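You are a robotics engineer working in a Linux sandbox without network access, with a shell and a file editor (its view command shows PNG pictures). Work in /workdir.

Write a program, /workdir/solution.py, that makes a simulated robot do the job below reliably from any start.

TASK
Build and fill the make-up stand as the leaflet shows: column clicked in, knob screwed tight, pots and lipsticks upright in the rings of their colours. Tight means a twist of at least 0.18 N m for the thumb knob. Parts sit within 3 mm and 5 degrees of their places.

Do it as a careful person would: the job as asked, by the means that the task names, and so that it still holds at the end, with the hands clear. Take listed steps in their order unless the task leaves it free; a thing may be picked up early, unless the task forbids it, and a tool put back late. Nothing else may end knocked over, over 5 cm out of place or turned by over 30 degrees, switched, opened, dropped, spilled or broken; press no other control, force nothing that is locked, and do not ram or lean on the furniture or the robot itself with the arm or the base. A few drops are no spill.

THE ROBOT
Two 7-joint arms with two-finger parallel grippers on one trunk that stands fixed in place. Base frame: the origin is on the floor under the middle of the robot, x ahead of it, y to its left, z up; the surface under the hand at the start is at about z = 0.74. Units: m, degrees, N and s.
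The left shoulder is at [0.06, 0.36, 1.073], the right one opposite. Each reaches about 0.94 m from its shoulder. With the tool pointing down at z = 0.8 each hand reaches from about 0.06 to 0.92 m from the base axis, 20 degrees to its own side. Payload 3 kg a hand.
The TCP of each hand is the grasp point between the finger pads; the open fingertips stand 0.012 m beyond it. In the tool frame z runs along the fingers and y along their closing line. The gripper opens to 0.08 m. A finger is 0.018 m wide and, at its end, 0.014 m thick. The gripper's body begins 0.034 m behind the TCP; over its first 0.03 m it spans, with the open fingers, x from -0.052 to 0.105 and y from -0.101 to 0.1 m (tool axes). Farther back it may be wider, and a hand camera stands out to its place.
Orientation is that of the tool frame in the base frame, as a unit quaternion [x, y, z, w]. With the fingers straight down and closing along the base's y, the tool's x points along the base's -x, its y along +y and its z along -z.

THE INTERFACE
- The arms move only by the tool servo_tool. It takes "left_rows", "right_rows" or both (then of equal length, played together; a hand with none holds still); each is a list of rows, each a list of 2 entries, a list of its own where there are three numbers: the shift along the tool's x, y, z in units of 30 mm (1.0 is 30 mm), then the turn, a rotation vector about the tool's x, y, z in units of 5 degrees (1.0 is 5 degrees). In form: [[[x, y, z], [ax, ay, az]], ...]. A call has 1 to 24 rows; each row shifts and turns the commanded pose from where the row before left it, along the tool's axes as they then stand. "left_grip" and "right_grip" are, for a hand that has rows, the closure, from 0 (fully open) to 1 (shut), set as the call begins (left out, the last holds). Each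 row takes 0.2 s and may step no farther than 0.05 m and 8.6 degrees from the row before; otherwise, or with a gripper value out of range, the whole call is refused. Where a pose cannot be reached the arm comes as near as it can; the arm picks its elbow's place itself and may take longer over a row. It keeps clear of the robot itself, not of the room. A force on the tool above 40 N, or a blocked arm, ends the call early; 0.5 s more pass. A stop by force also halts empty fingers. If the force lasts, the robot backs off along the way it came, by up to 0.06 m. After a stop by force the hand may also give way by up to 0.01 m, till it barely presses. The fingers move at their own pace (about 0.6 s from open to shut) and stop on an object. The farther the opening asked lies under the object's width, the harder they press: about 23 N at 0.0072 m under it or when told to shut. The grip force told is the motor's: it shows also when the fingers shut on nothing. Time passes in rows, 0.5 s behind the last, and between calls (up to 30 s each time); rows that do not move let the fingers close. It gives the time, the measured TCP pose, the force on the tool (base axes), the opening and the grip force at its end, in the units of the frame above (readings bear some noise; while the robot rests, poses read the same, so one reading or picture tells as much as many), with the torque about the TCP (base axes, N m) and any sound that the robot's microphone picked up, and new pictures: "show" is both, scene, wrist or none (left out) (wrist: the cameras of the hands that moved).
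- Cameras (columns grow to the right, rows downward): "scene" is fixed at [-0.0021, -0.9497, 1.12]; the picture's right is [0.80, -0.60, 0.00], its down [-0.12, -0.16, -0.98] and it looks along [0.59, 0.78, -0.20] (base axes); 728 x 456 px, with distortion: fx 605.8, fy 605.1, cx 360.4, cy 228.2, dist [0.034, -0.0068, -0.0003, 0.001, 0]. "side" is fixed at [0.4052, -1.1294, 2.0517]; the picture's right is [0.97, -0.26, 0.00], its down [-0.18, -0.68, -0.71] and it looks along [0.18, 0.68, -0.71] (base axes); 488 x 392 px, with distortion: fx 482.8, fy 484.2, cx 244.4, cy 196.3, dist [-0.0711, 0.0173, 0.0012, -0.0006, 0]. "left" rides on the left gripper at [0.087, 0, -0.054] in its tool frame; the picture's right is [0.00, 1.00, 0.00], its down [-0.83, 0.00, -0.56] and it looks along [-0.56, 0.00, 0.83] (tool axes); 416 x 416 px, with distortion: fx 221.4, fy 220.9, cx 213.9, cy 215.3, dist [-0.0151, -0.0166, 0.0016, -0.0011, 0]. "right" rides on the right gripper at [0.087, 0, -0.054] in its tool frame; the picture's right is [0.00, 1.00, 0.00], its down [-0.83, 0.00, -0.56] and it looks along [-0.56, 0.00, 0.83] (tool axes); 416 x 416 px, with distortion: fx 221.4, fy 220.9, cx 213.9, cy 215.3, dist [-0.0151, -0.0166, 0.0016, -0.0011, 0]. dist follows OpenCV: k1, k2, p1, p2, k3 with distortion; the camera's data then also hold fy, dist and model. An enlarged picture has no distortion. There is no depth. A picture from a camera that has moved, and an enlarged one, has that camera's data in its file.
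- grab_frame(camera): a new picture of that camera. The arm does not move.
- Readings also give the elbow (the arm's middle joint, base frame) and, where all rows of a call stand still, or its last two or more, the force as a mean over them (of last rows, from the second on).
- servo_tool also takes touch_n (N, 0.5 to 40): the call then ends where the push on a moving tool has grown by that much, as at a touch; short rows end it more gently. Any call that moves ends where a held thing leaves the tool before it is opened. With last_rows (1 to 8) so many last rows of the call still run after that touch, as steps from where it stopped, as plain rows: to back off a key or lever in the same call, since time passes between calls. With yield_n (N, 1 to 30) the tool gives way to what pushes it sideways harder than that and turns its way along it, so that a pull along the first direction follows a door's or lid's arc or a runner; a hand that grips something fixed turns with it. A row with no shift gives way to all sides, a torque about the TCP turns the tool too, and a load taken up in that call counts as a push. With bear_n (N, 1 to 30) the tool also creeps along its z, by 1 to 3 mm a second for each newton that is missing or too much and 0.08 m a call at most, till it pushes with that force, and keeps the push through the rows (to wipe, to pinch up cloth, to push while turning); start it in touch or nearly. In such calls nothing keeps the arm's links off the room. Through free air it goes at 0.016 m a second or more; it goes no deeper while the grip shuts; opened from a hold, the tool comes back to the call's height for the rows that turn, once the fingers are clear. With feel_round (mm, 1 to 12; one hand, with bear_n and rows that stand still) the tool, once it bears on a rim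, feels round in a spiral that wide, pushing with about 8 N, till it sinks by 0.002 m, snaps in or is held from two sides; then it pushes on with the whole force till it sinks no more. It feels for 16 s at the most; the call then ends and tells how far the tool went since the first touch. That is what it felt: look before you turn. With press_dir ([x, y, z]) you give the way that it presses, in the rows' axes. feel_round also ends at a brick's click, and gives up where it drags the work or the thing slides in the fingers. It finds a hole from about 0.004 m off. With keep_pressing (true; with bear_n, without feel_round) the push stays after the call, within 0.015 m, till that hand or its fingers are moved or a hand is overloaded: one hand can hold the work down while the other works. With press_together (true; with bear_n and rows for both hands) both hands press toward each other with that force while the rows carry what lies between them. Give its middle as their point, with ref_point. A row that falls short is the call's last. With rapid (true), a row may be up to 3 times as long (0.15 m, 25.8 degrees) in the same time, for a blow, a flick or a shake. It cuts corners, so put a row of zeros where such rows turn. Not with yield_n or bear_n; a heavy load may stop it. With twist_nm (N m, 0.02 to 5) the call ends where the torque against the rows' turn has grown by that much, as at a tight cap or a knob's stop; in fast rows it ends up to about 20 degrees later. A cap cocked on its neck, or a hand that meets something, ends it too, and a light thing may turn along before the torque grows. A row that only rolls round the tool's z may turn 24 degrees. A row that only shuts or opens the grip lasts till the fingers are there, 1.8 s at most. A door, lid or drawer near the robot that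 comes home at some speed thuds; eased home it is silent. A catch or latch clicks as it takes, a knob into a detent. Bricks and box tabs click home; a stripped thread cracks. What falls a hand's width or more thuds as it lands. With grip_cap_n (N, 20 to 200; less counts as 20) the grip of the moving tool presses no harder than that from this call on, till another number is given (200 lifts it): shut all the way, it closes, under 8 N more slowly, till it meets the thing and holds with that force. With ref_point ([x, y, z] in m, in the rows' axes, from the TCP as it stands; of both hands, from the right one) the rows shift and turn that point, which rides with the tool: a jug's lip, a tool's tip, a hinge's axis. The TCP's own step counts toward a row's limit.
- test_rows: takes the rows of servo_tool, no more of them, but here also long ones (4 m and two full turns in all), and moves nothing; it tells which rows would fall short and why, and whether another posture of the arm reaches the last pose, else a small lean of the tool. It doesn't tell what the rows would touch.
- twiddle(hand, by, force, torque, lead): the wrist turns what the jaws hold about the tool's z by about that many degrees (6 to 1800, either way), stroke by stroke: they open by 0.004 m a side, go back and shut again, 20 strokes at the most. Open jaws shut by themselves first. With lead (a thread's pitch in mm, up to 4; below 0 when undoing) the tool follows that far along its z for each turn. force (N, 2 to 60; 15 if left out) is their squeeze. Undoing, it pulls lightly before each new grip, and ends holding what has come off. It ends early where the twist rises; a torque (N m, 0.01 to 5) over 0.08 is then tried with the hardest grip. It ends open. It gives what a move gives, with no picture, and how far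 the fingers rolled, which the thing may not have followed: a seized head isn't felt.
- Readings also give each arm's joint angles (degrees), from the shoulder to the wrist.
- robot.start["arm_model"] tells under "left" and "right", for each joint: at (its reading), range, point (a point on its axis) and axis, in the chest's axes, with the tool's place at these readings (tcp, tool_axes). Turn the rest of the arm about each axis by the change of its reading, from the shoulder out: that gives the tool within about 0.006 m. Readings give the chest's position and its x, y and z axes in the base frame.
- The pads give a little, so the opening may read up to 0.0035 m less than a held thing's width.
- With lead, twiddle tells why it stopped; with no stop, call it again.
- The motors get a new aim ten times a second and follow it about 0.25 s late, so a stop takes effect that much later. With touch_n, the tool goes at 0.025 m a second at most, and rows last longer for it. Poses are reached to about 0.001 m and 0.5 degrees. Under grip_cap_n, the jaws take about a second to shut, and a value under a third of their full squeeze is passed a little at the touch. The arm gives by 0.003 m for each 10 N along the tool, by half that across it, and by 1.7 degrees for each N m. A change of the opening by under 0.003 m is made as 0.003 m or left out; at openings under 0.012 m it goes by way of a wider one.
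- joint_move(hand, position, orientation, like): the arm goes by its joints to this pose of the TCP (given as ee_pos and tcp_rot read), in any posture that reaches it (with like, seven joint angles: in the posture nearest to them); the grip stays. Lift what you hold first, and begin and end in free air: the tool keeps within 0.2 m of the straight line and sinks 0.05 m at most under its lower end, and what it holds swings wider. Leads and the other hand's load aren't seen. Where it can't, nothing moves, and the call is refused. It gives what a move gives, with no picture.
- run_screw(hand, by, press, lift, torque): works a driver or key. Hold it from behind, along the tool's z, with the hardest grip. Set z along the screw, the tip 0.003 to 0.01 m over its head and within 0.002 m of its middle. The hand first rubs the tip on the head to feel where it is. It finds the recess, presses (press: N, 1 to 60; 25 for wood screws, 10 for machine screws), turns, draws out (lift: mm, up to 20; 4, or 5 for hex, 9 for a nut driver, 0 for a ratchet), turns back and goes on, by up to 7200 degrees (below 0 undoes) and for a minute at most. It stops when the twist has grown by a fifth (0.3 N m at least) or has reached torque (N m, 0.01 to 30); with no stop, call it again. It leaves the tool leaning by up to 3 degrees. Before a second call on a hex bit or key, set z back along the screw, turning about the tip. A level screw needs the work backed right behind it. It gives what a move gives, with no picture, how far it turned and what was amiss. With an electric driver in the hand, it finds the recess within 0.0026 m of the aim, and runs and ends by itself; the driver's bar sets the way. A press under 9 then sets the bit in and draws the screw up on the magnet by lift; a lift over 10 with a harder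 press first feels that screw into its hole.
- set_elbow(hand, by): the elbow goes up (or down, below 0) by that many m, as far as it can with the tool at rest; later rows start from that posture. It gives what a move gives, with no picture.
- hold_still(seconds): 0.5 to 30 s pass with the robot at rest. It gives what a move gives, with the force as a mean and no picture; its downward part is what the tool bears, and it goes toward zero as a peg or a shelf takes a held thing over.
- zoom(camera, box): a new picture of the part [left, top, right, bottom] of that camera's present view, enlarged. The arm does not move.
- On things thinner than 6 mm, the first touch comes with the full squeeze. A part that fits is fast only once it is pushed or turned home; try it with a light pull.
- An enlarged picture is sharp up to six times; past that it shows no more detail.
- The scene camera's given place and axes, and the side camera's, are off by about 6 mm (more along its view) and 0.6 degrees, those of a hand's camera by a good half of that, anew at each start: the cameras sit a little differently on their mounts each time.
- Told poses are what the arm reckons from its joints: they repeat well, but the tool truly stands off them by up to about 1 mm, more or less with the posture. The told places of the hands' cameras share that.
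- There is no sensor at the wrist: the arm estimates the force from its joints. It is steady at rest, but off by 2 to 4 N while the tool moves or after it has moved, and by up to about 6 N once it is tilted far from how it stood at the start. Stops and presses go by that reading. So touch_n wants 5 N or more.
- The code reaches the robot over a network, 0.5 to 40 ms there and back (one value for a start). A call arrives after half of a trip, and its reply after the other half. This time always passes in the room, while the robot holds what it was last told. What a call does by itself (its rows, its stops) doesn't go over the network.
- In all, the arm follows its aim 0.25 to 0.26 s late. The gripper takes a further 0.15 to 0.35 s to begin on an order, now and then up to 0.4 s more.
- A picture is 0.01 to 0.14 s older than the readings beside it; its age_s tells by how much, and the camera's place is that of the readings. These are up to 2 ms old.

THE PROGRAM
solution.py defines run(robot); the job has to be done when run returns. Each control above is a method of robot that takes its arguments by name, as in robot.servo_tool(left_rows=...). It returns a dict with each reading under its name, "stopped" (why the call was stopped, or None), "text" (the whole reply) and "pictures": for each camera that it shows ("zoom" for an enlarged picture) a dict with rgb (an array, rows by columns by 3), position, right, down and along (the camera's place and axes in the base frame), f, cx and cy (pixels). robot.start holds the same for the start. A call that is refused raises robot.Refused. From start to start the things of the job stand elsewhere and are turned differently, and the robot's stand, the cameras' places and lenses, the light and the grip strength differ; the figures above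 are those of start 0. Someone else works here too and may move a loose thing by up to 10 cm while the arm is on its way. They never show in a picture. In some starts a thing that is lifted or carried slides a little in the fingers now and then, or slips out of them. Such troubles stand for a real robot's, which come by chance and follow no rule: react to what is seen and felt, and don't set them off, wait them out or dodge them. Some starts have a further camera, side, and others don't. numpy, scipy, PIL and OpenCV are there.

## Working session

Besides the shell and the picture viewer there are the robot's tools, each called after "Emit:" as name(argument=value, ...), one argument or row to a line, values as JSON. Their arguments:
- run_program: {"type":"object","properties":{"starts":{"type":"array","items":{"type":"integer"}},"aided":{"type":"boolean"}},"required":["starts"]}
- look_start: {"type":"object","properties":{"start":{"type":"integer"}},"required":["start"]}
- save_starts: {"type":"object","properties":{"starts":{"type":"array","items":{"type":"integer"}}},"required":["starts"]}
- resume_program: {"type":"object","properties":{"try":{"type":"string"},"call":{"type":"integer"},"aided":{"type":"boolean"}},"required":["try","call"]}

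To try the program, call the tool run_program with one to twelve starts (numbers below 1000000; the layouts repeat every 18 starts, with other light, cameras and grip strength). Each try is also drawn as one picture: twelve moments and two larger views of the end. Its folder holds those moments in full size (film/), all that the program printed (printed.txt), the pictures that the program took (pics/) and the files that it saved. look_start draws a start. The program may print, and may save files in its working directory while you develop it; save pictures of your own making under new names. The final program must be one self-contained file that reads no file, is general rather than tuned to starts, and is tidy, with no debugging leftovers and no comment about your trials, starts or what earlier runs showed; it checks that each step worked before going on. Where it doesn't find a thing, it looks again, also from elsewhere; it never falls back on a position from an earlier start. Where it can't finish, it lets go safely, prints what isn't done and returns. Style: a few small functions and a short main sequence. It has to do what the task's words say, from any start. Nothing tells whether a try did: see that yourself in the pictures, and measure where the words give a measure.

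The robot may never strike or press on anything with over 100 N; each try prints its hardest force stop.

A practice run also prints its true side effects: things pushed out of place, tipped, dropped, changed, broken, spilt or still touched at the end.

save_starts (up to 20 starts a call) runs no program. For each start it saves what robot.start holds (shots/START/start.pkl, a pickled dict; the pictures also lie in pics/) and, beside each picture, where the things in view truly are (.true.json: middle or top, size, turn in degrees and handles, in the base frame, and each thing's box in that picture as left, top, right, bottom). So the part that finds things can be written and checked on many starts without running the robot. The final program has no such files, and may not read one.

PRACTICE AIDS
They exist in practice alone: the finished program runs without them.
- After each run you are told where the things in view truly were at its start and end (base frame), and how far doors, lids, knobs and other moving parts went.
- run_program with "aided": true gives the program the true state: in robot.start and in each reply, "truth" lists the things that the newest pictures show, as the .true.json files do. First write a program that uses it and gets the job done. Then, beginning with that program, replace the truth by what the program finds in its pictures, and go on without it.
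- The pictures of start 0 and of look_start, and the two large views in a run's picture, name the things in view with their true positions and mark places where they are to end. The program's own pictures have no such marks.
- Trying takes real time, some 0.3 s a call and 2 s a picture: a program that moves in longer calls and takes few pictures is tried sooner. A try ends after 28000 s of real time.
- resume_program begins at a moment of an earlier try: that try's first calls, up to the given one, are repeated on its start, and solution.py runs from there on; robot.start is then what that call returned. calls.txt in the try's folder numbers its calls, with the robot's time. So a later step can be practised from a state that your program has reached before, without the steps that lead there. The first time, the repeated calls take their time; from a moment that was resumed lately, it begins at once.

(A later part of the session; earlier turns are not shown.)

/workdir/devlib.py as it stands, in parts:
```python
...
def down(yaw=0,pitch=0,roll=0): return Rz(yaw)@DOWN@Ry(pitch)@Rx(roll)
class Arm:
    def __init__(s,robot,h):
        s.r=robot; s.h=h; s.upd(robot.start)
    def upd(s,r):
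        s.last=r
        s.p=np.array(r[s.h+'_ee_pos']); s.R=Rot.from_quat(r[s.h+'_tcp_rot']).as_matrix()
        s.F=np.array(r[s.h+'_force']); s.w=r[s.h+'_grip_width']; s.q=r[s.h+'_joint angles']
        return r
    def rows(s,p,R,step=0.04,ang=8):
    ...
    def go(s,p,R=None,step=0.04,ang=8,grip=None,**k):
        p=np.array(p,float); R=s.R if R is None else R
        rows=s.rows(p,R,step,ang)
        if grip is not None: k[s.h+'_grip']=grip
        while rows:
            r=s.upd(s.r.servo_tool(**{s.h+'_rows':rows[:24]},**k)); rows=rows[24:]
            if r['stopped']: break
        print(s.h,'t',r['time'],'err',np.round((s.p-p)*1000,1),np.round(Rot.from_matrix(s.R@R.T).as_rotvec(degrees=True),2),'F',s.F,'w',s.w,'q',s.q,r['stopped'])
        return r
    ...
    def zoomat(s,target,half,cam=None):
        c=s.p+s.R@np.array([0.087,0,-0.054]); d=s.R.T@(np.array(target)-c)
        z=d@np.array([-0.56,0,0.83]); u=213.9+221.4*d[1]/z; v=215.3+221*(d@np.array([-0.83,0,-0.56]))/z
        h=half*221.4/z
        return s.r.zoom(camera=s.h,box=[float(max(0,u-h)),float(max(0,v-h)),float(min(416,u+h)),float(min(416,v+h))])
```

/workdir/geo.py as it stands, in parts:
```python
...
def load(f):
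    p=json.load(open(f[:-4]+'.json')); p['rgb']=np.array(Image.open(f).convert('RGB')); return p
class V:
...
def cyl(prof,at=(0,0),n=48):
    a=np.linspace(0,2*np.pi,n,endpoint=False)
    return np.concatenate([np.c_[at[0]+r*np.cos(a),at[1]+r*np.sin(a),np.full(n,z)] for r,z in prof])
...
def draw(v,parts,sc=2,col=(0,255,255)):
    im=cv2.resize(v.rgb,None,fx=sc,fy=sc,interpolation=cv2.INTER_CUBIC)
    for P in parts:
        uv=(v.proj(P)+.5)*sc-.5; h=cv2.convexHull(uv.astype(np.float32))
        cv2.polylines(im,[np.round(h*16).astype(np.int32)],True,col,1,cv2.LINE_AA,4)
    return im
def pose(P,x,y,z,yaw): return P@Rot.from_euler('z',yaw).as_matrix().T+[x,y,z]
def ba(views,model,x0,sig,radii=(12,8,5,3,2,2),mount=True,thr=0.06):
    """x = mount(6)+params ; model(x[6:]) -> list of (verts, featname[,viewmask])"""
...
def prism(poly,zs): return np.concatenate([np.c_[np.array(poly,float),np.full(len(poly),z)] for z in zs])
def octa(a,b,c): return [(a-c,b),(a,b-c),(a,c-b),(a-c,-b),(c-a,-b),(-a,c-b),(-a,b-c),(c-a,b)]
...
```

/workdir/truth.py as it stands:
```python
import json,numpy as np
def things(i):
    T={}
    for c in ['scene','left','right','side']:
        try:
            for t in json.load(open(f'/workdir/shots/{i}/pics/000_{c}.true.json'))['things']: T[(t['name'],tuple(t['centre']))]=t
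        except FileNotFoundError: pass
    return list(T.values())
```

View /workdir/v/a.png

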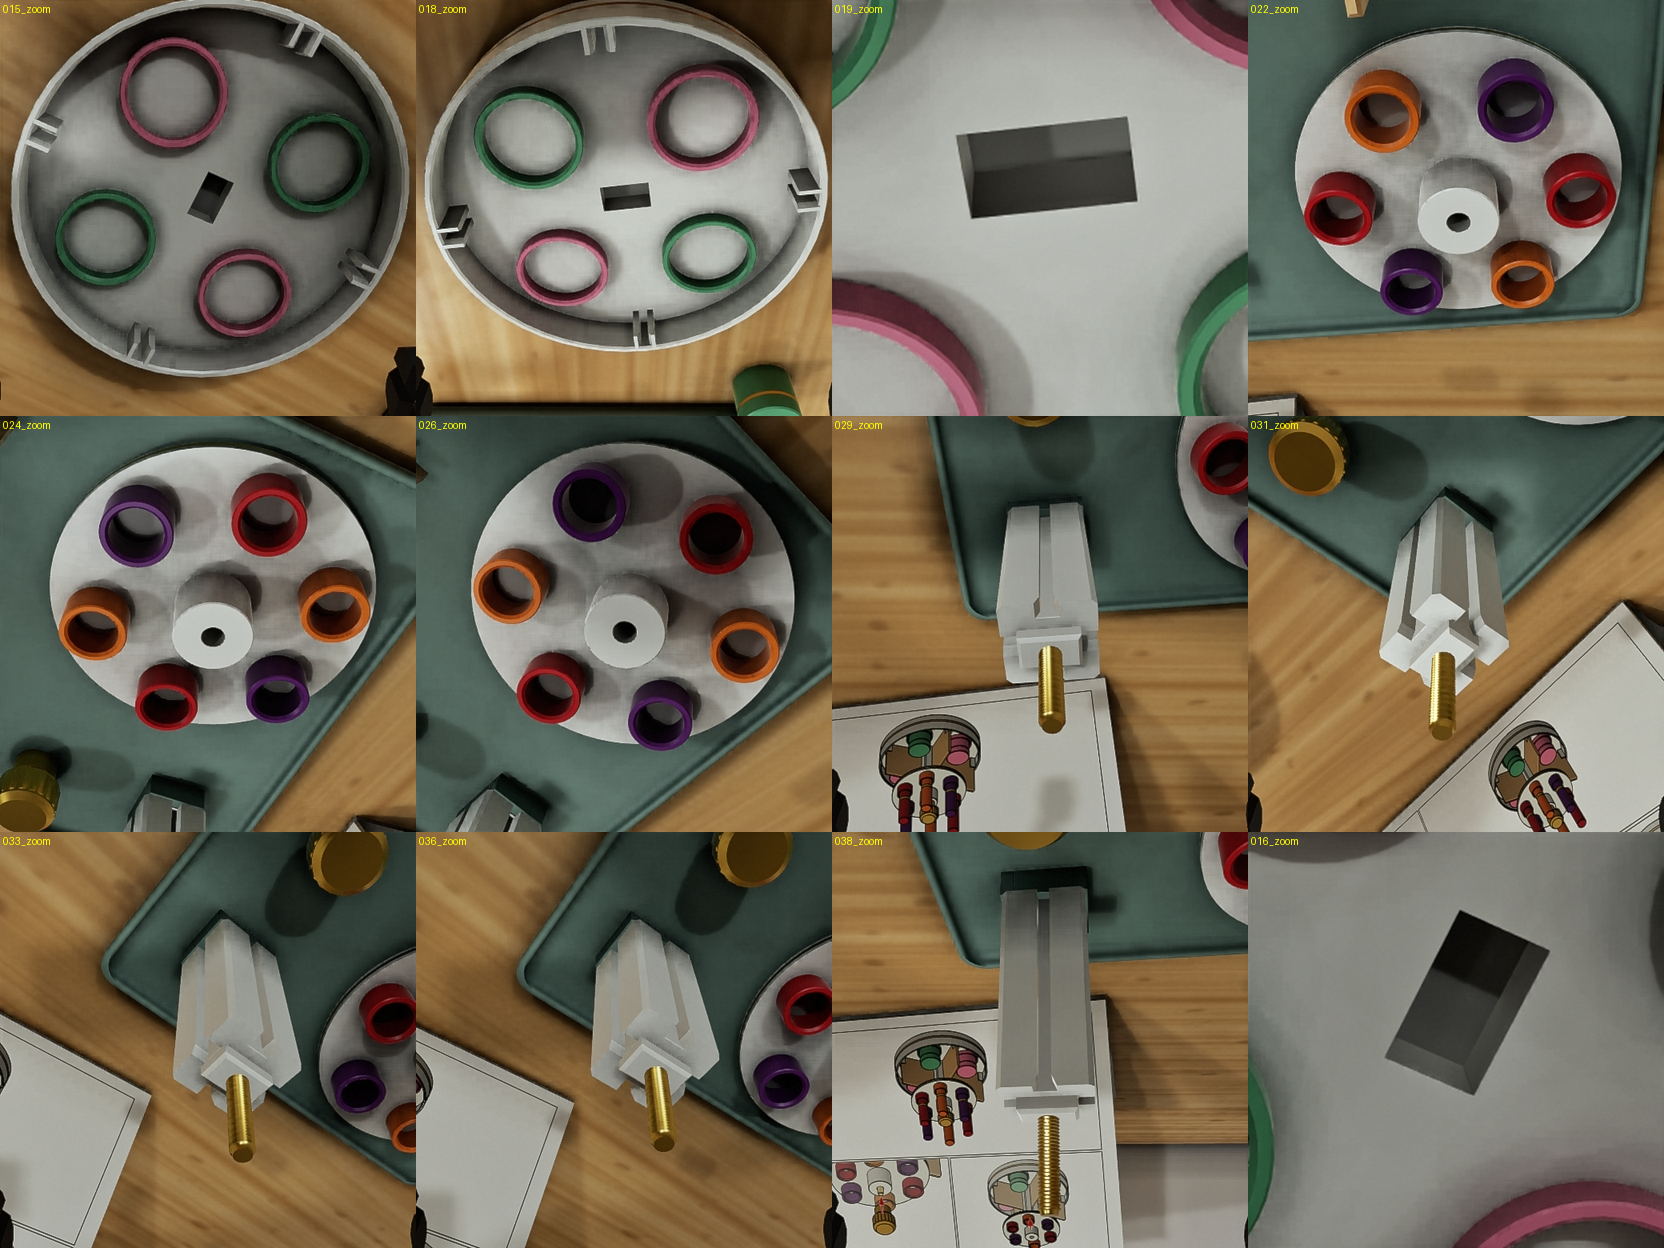

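View /workdir/v/b.png

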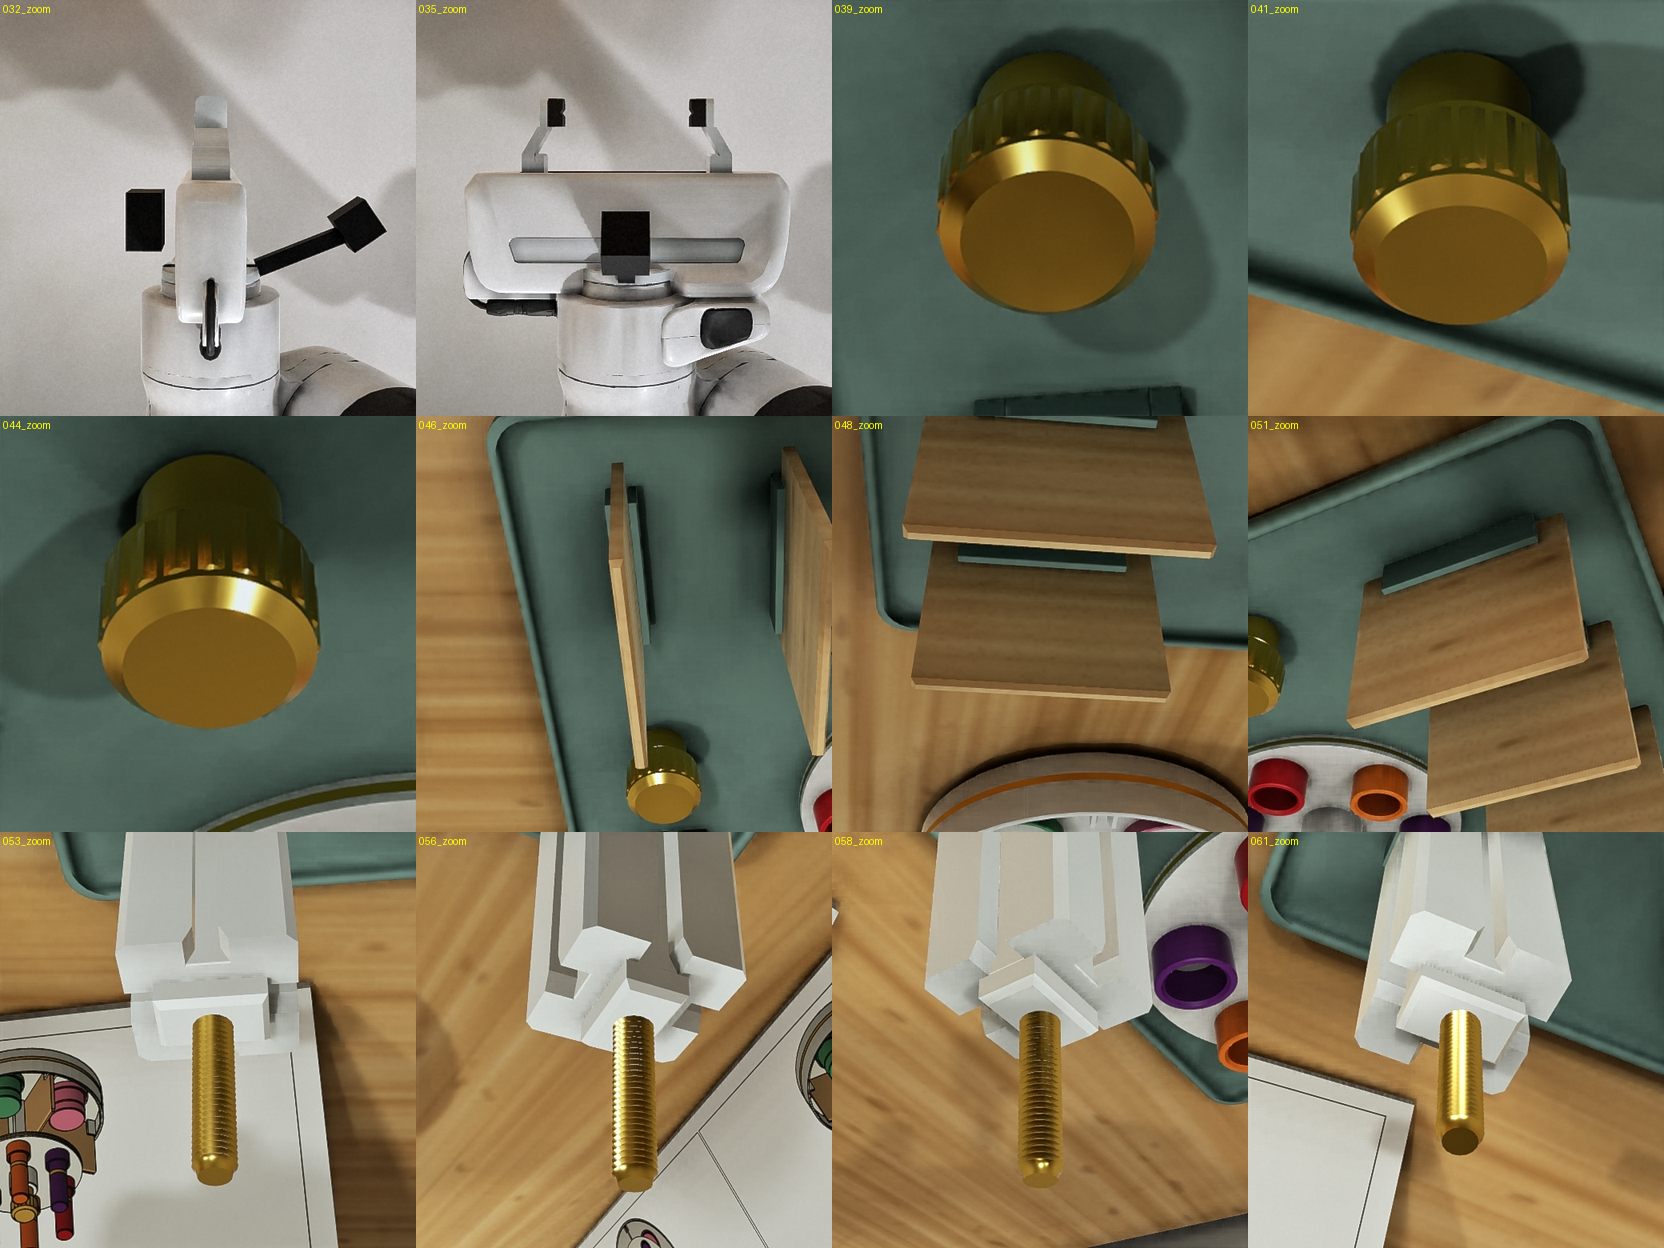

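```bash
cd /workdir && cat > m8.py <<'EOF'
from geo import *
np.set_printoptions(suppress=True,linewidth=200,precision=2)
m0=np.r_[np.array([-1.5,2.6,-2])/1000,np.radians([-.33,-.05,.45])]
d='runs/003_start0/pics/'
vs=[V(load(d+'%03d_zoom.png'%i),m0) for i in (22,24,26)]
# deck: x,y,z0,yaw, R, t, rr, ro, hr, hubr, hubh, bore
def model(p):
    x,y,z,yaw,R,t,rr,ro,hr,hb,hh,bo=p
    T=lambda P:pose(P,x,y,z,yaw)
    M=[(T(cyl([(ro,t),(ro,hr)],(rr*np.cos(a),rr*np.sin(a)))),sat) for a in np.radians(np.arange(6)*60)]
    M.append((T(cyl([(R,t)],n=96)),lum))
    M.append((T(cyl([(hb,hh)])),lum))
    M.append((T(cyl([(bo,hh)])),dark))
    return M
import truth
D=[t for t in truth.things(0) if 'deck' in t['name']][0]; print(D)
x=ba(vs,model,np.r_[m0,.82,.473,.747,np.radians(D['yaw']),.068,.006,.05,.0135,.02,.015,.03,.0043],[0]*6+[.005,.005,0,.1]+[.003]*8)
print(x[6:]*1000,np.degrees(x[9]))
Image.fromarray(np.hstack([draw(v,[p[0] for p in model(x[6:])],1.5) for v in vs])).save('v/a.png')
EOF
python3 m8.py
```

```text
{'name': 'upper deck', 'centre': [0.82, 0.473, 0.762], 'size': [0.136, 0.136, 0.03], 'yaw': -85.0, 'tilt': 0, 'foot_top_z': [0.747, 0.777], 'box': [225, 127, 255, 149]}
n 1924 med abs 0.459886766191118
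[  819.93   473.2    747.   -1485.27    68.47     5.54    49.2     13.57    21.04    16.01    29.31     4.56] -85.09960832225113
```

View /workdir/v/a.png

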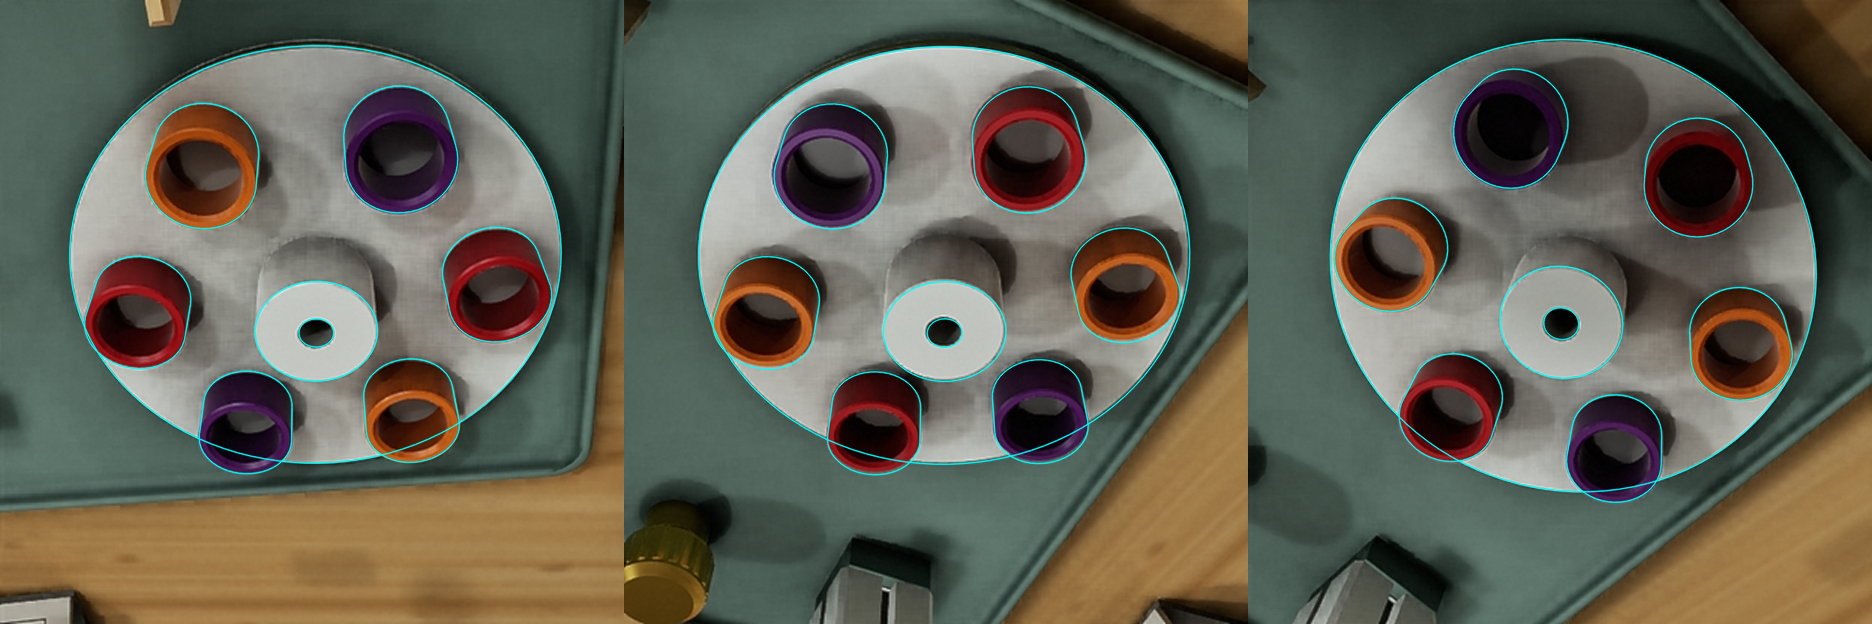

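```bash
cd /workdir && cat > m9.py <<'EOF'
from geo import *
np.set_printoptions(suppress=True,linewidth=200,precision=2)
m0=np.r_[np.array([-1.5,2.6,-2])/1000,np.radians([-.33,-.05,.45])]
d='runs/003_start0/pics/'; e='runs/005_start0/pics/'
vs=[V(load(d+'%03d_zoom.png'%i),m0) for i in (29,31,33,38)]+[V(load(e+'%03d_zoom.png'%i),m0) for i in (53,56,58,61)]
def model(p):
    x,y,yaw,a,c,z0,z1,ka,kb,kz,sr,sz,ch=p
    T=lambda P:pose(P,x,y,0,yaw)
    return [(T(prism(octa(a,a,c),[z0,z1])),unsat),(T(np.r_[cyl([(sr,kz),(sr,sz-ch),(sr-ch,sz)])]),sat)]
x=ba(vs,model,np.r_[m0,.8635,.3473,np.radians(-85),.016,.003,.759,.845,.01,.006,.851,.004,.884,.0008],[0]*6+[.005,.005,.1,.003,.002,.005,.005,0,0,.005,.001,.005,.0005])
print(x[6:]*1000,np.degrees(x[8]))
ims=[draw(v,[p[0] for p in model(x[6:])],1) for v in vs]
vs=[V(load(e+'%03d_zoom.png'%i),m0) for i in (39,41,44)]
def model(p):
    x,y,r0,r1,z1,z2,r3,z3=p
    return [(cyl([(r0,.747),(r0,z1)],(x,y)),sat),(cyl([(r1,z1),(r1,z2),(r3,z3)],(x,y)),sat)]
x=ba(vs,model,np.r_[m0,.792,.3415,.011,.015,.762,.775,.012,.778],[0]*6+[.005]*8)
print(x[6:]*1000)
ims+=[draw(v,[p[0] for p in model(x[6:])],1) for v in vs]; ims.append(ims[-1])
Image.fromarray(np.vstack([np.hstack(ims[i:i+4]) for i in(0,4,8)])).save('v/a.png')
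EOF
python3 m9.py
```

```text
n 1330 med abs 0.7847202706320141
[  863.45   347.17 -1486.64    17.04     1.29   759.47   844.54    10.       6.     851.4      3.6    884.31     0.01] -85.1783015996119
n 576 med abs 1.2791302147969597
[791.54 340.45  10.46  15.2  763.45 777.73  11.84 781.8 ]
```

View /workdir/v/a.png

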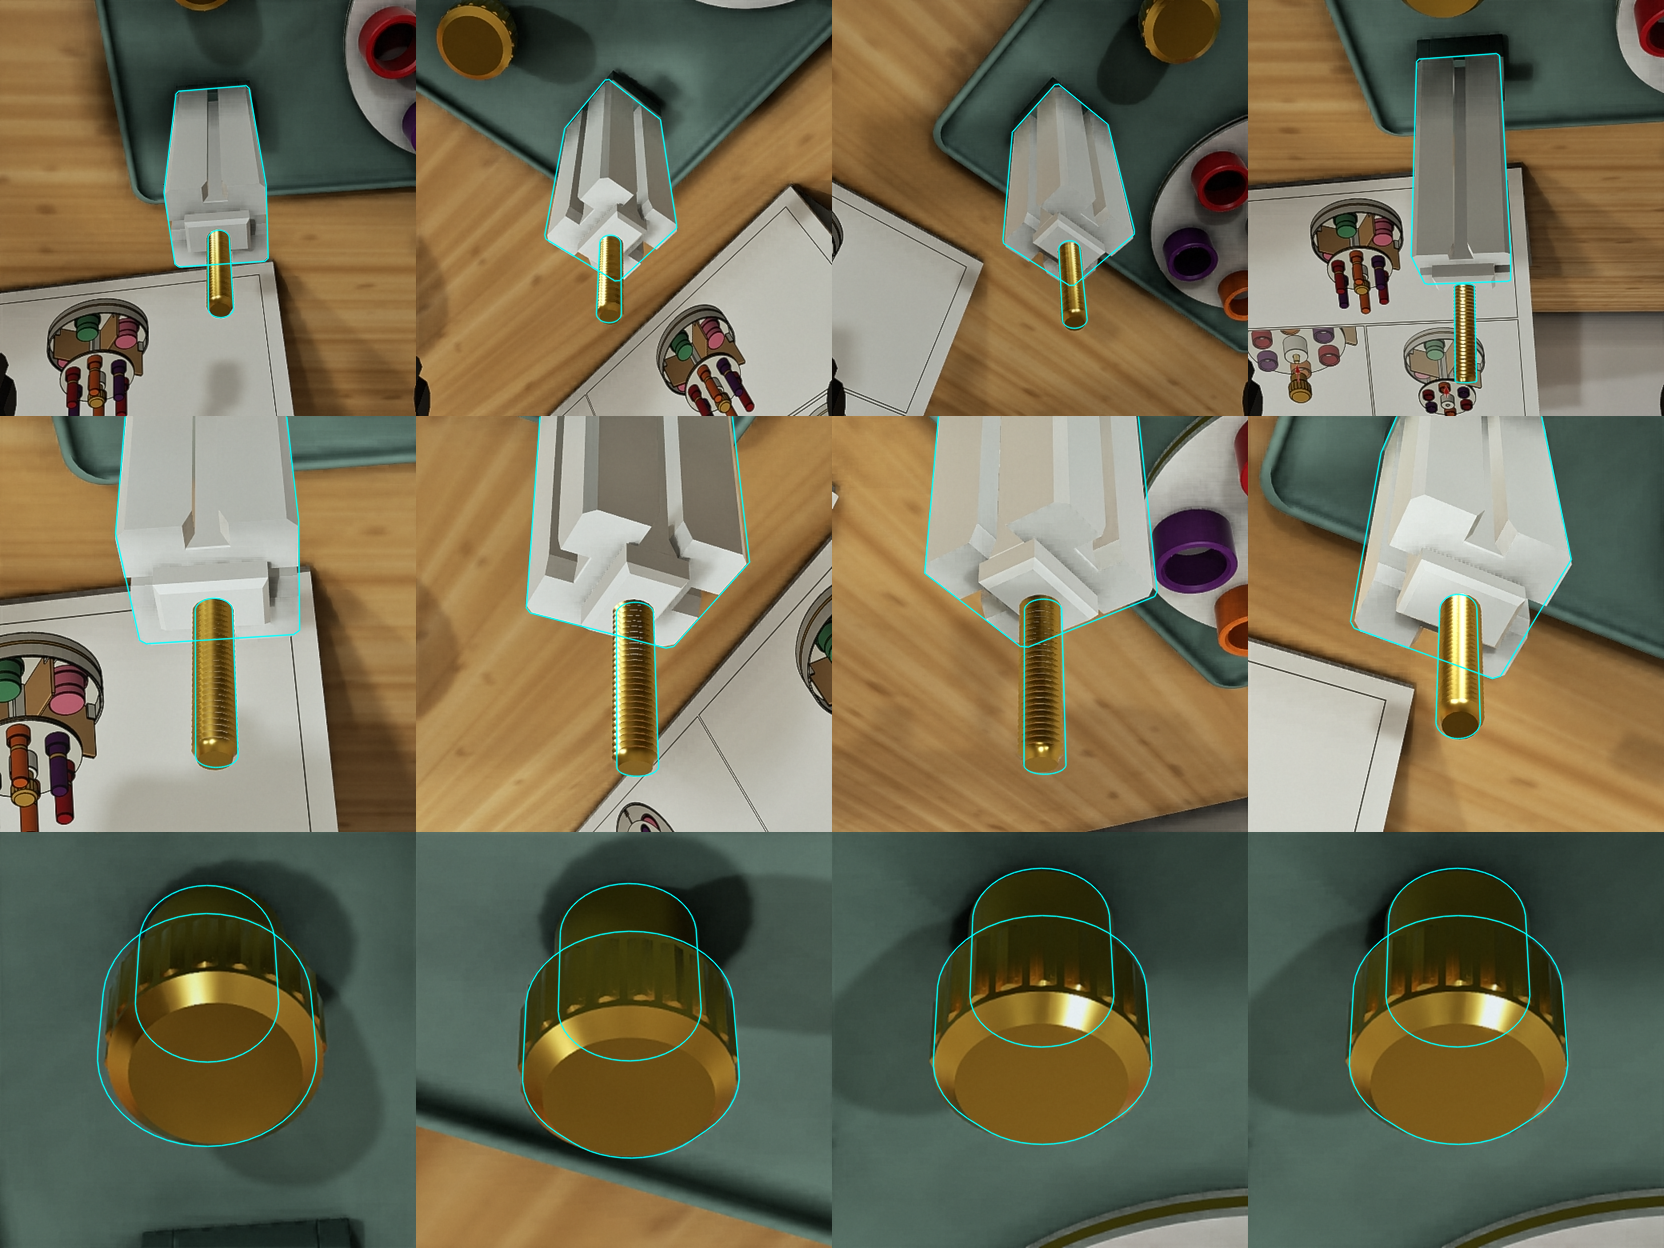

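```bash
cd /workdir && sed -i "s/^        print(s.h,'t'/        if s.verbose: print(s.h,'t'/; s/^class Arm:/class Arm:\n    verbose=False/" devlib.py && cat > solution.py <<'EOF'
import sys; sys.path.insert(0,'/workdir')
from devlib import *
def run(robot):
    L=Arm(robot,'left'); Rr=Arm(robot,'right'); log=[]
    def keep(tag,A,r):
        p=dict(r['pictures']['zoom']); p.update(tag=tag,hand=A.h,p=A.p,R=A.R,w=A.w,q=A.q); log.append(p)
    for A,s in((L,1),(Rr,-1)):
        for sgn in (-1,1): keep('finger',A,A.zoomat(A.p+A.R@np.array([0,sgn*(A.w/2+0.006),0.0]),0.02))
    Rr.go([0.5,-0.4,1.1],down(0))
    for A,s in((L,1),(Rr,-1)):
        if s<0: L.go([0.5,0.4,1.1],down(0))
        for p,R in ([([0.68,0.45,1.05],down(0)),([0.66,0.12,1.05],down(20))] if s>0 else [([0.66,-0.36,1.05],down(10)),([0.66,-0.05,1.05],down(-10))]):
            A.go(p,R); keep('survey',A,robot.zoom(camera=A.h,box=[28,0,388,360]))
    pickle.dump(log,open('log.pkl','wb'))
EOF
```

```text
(no output)
```

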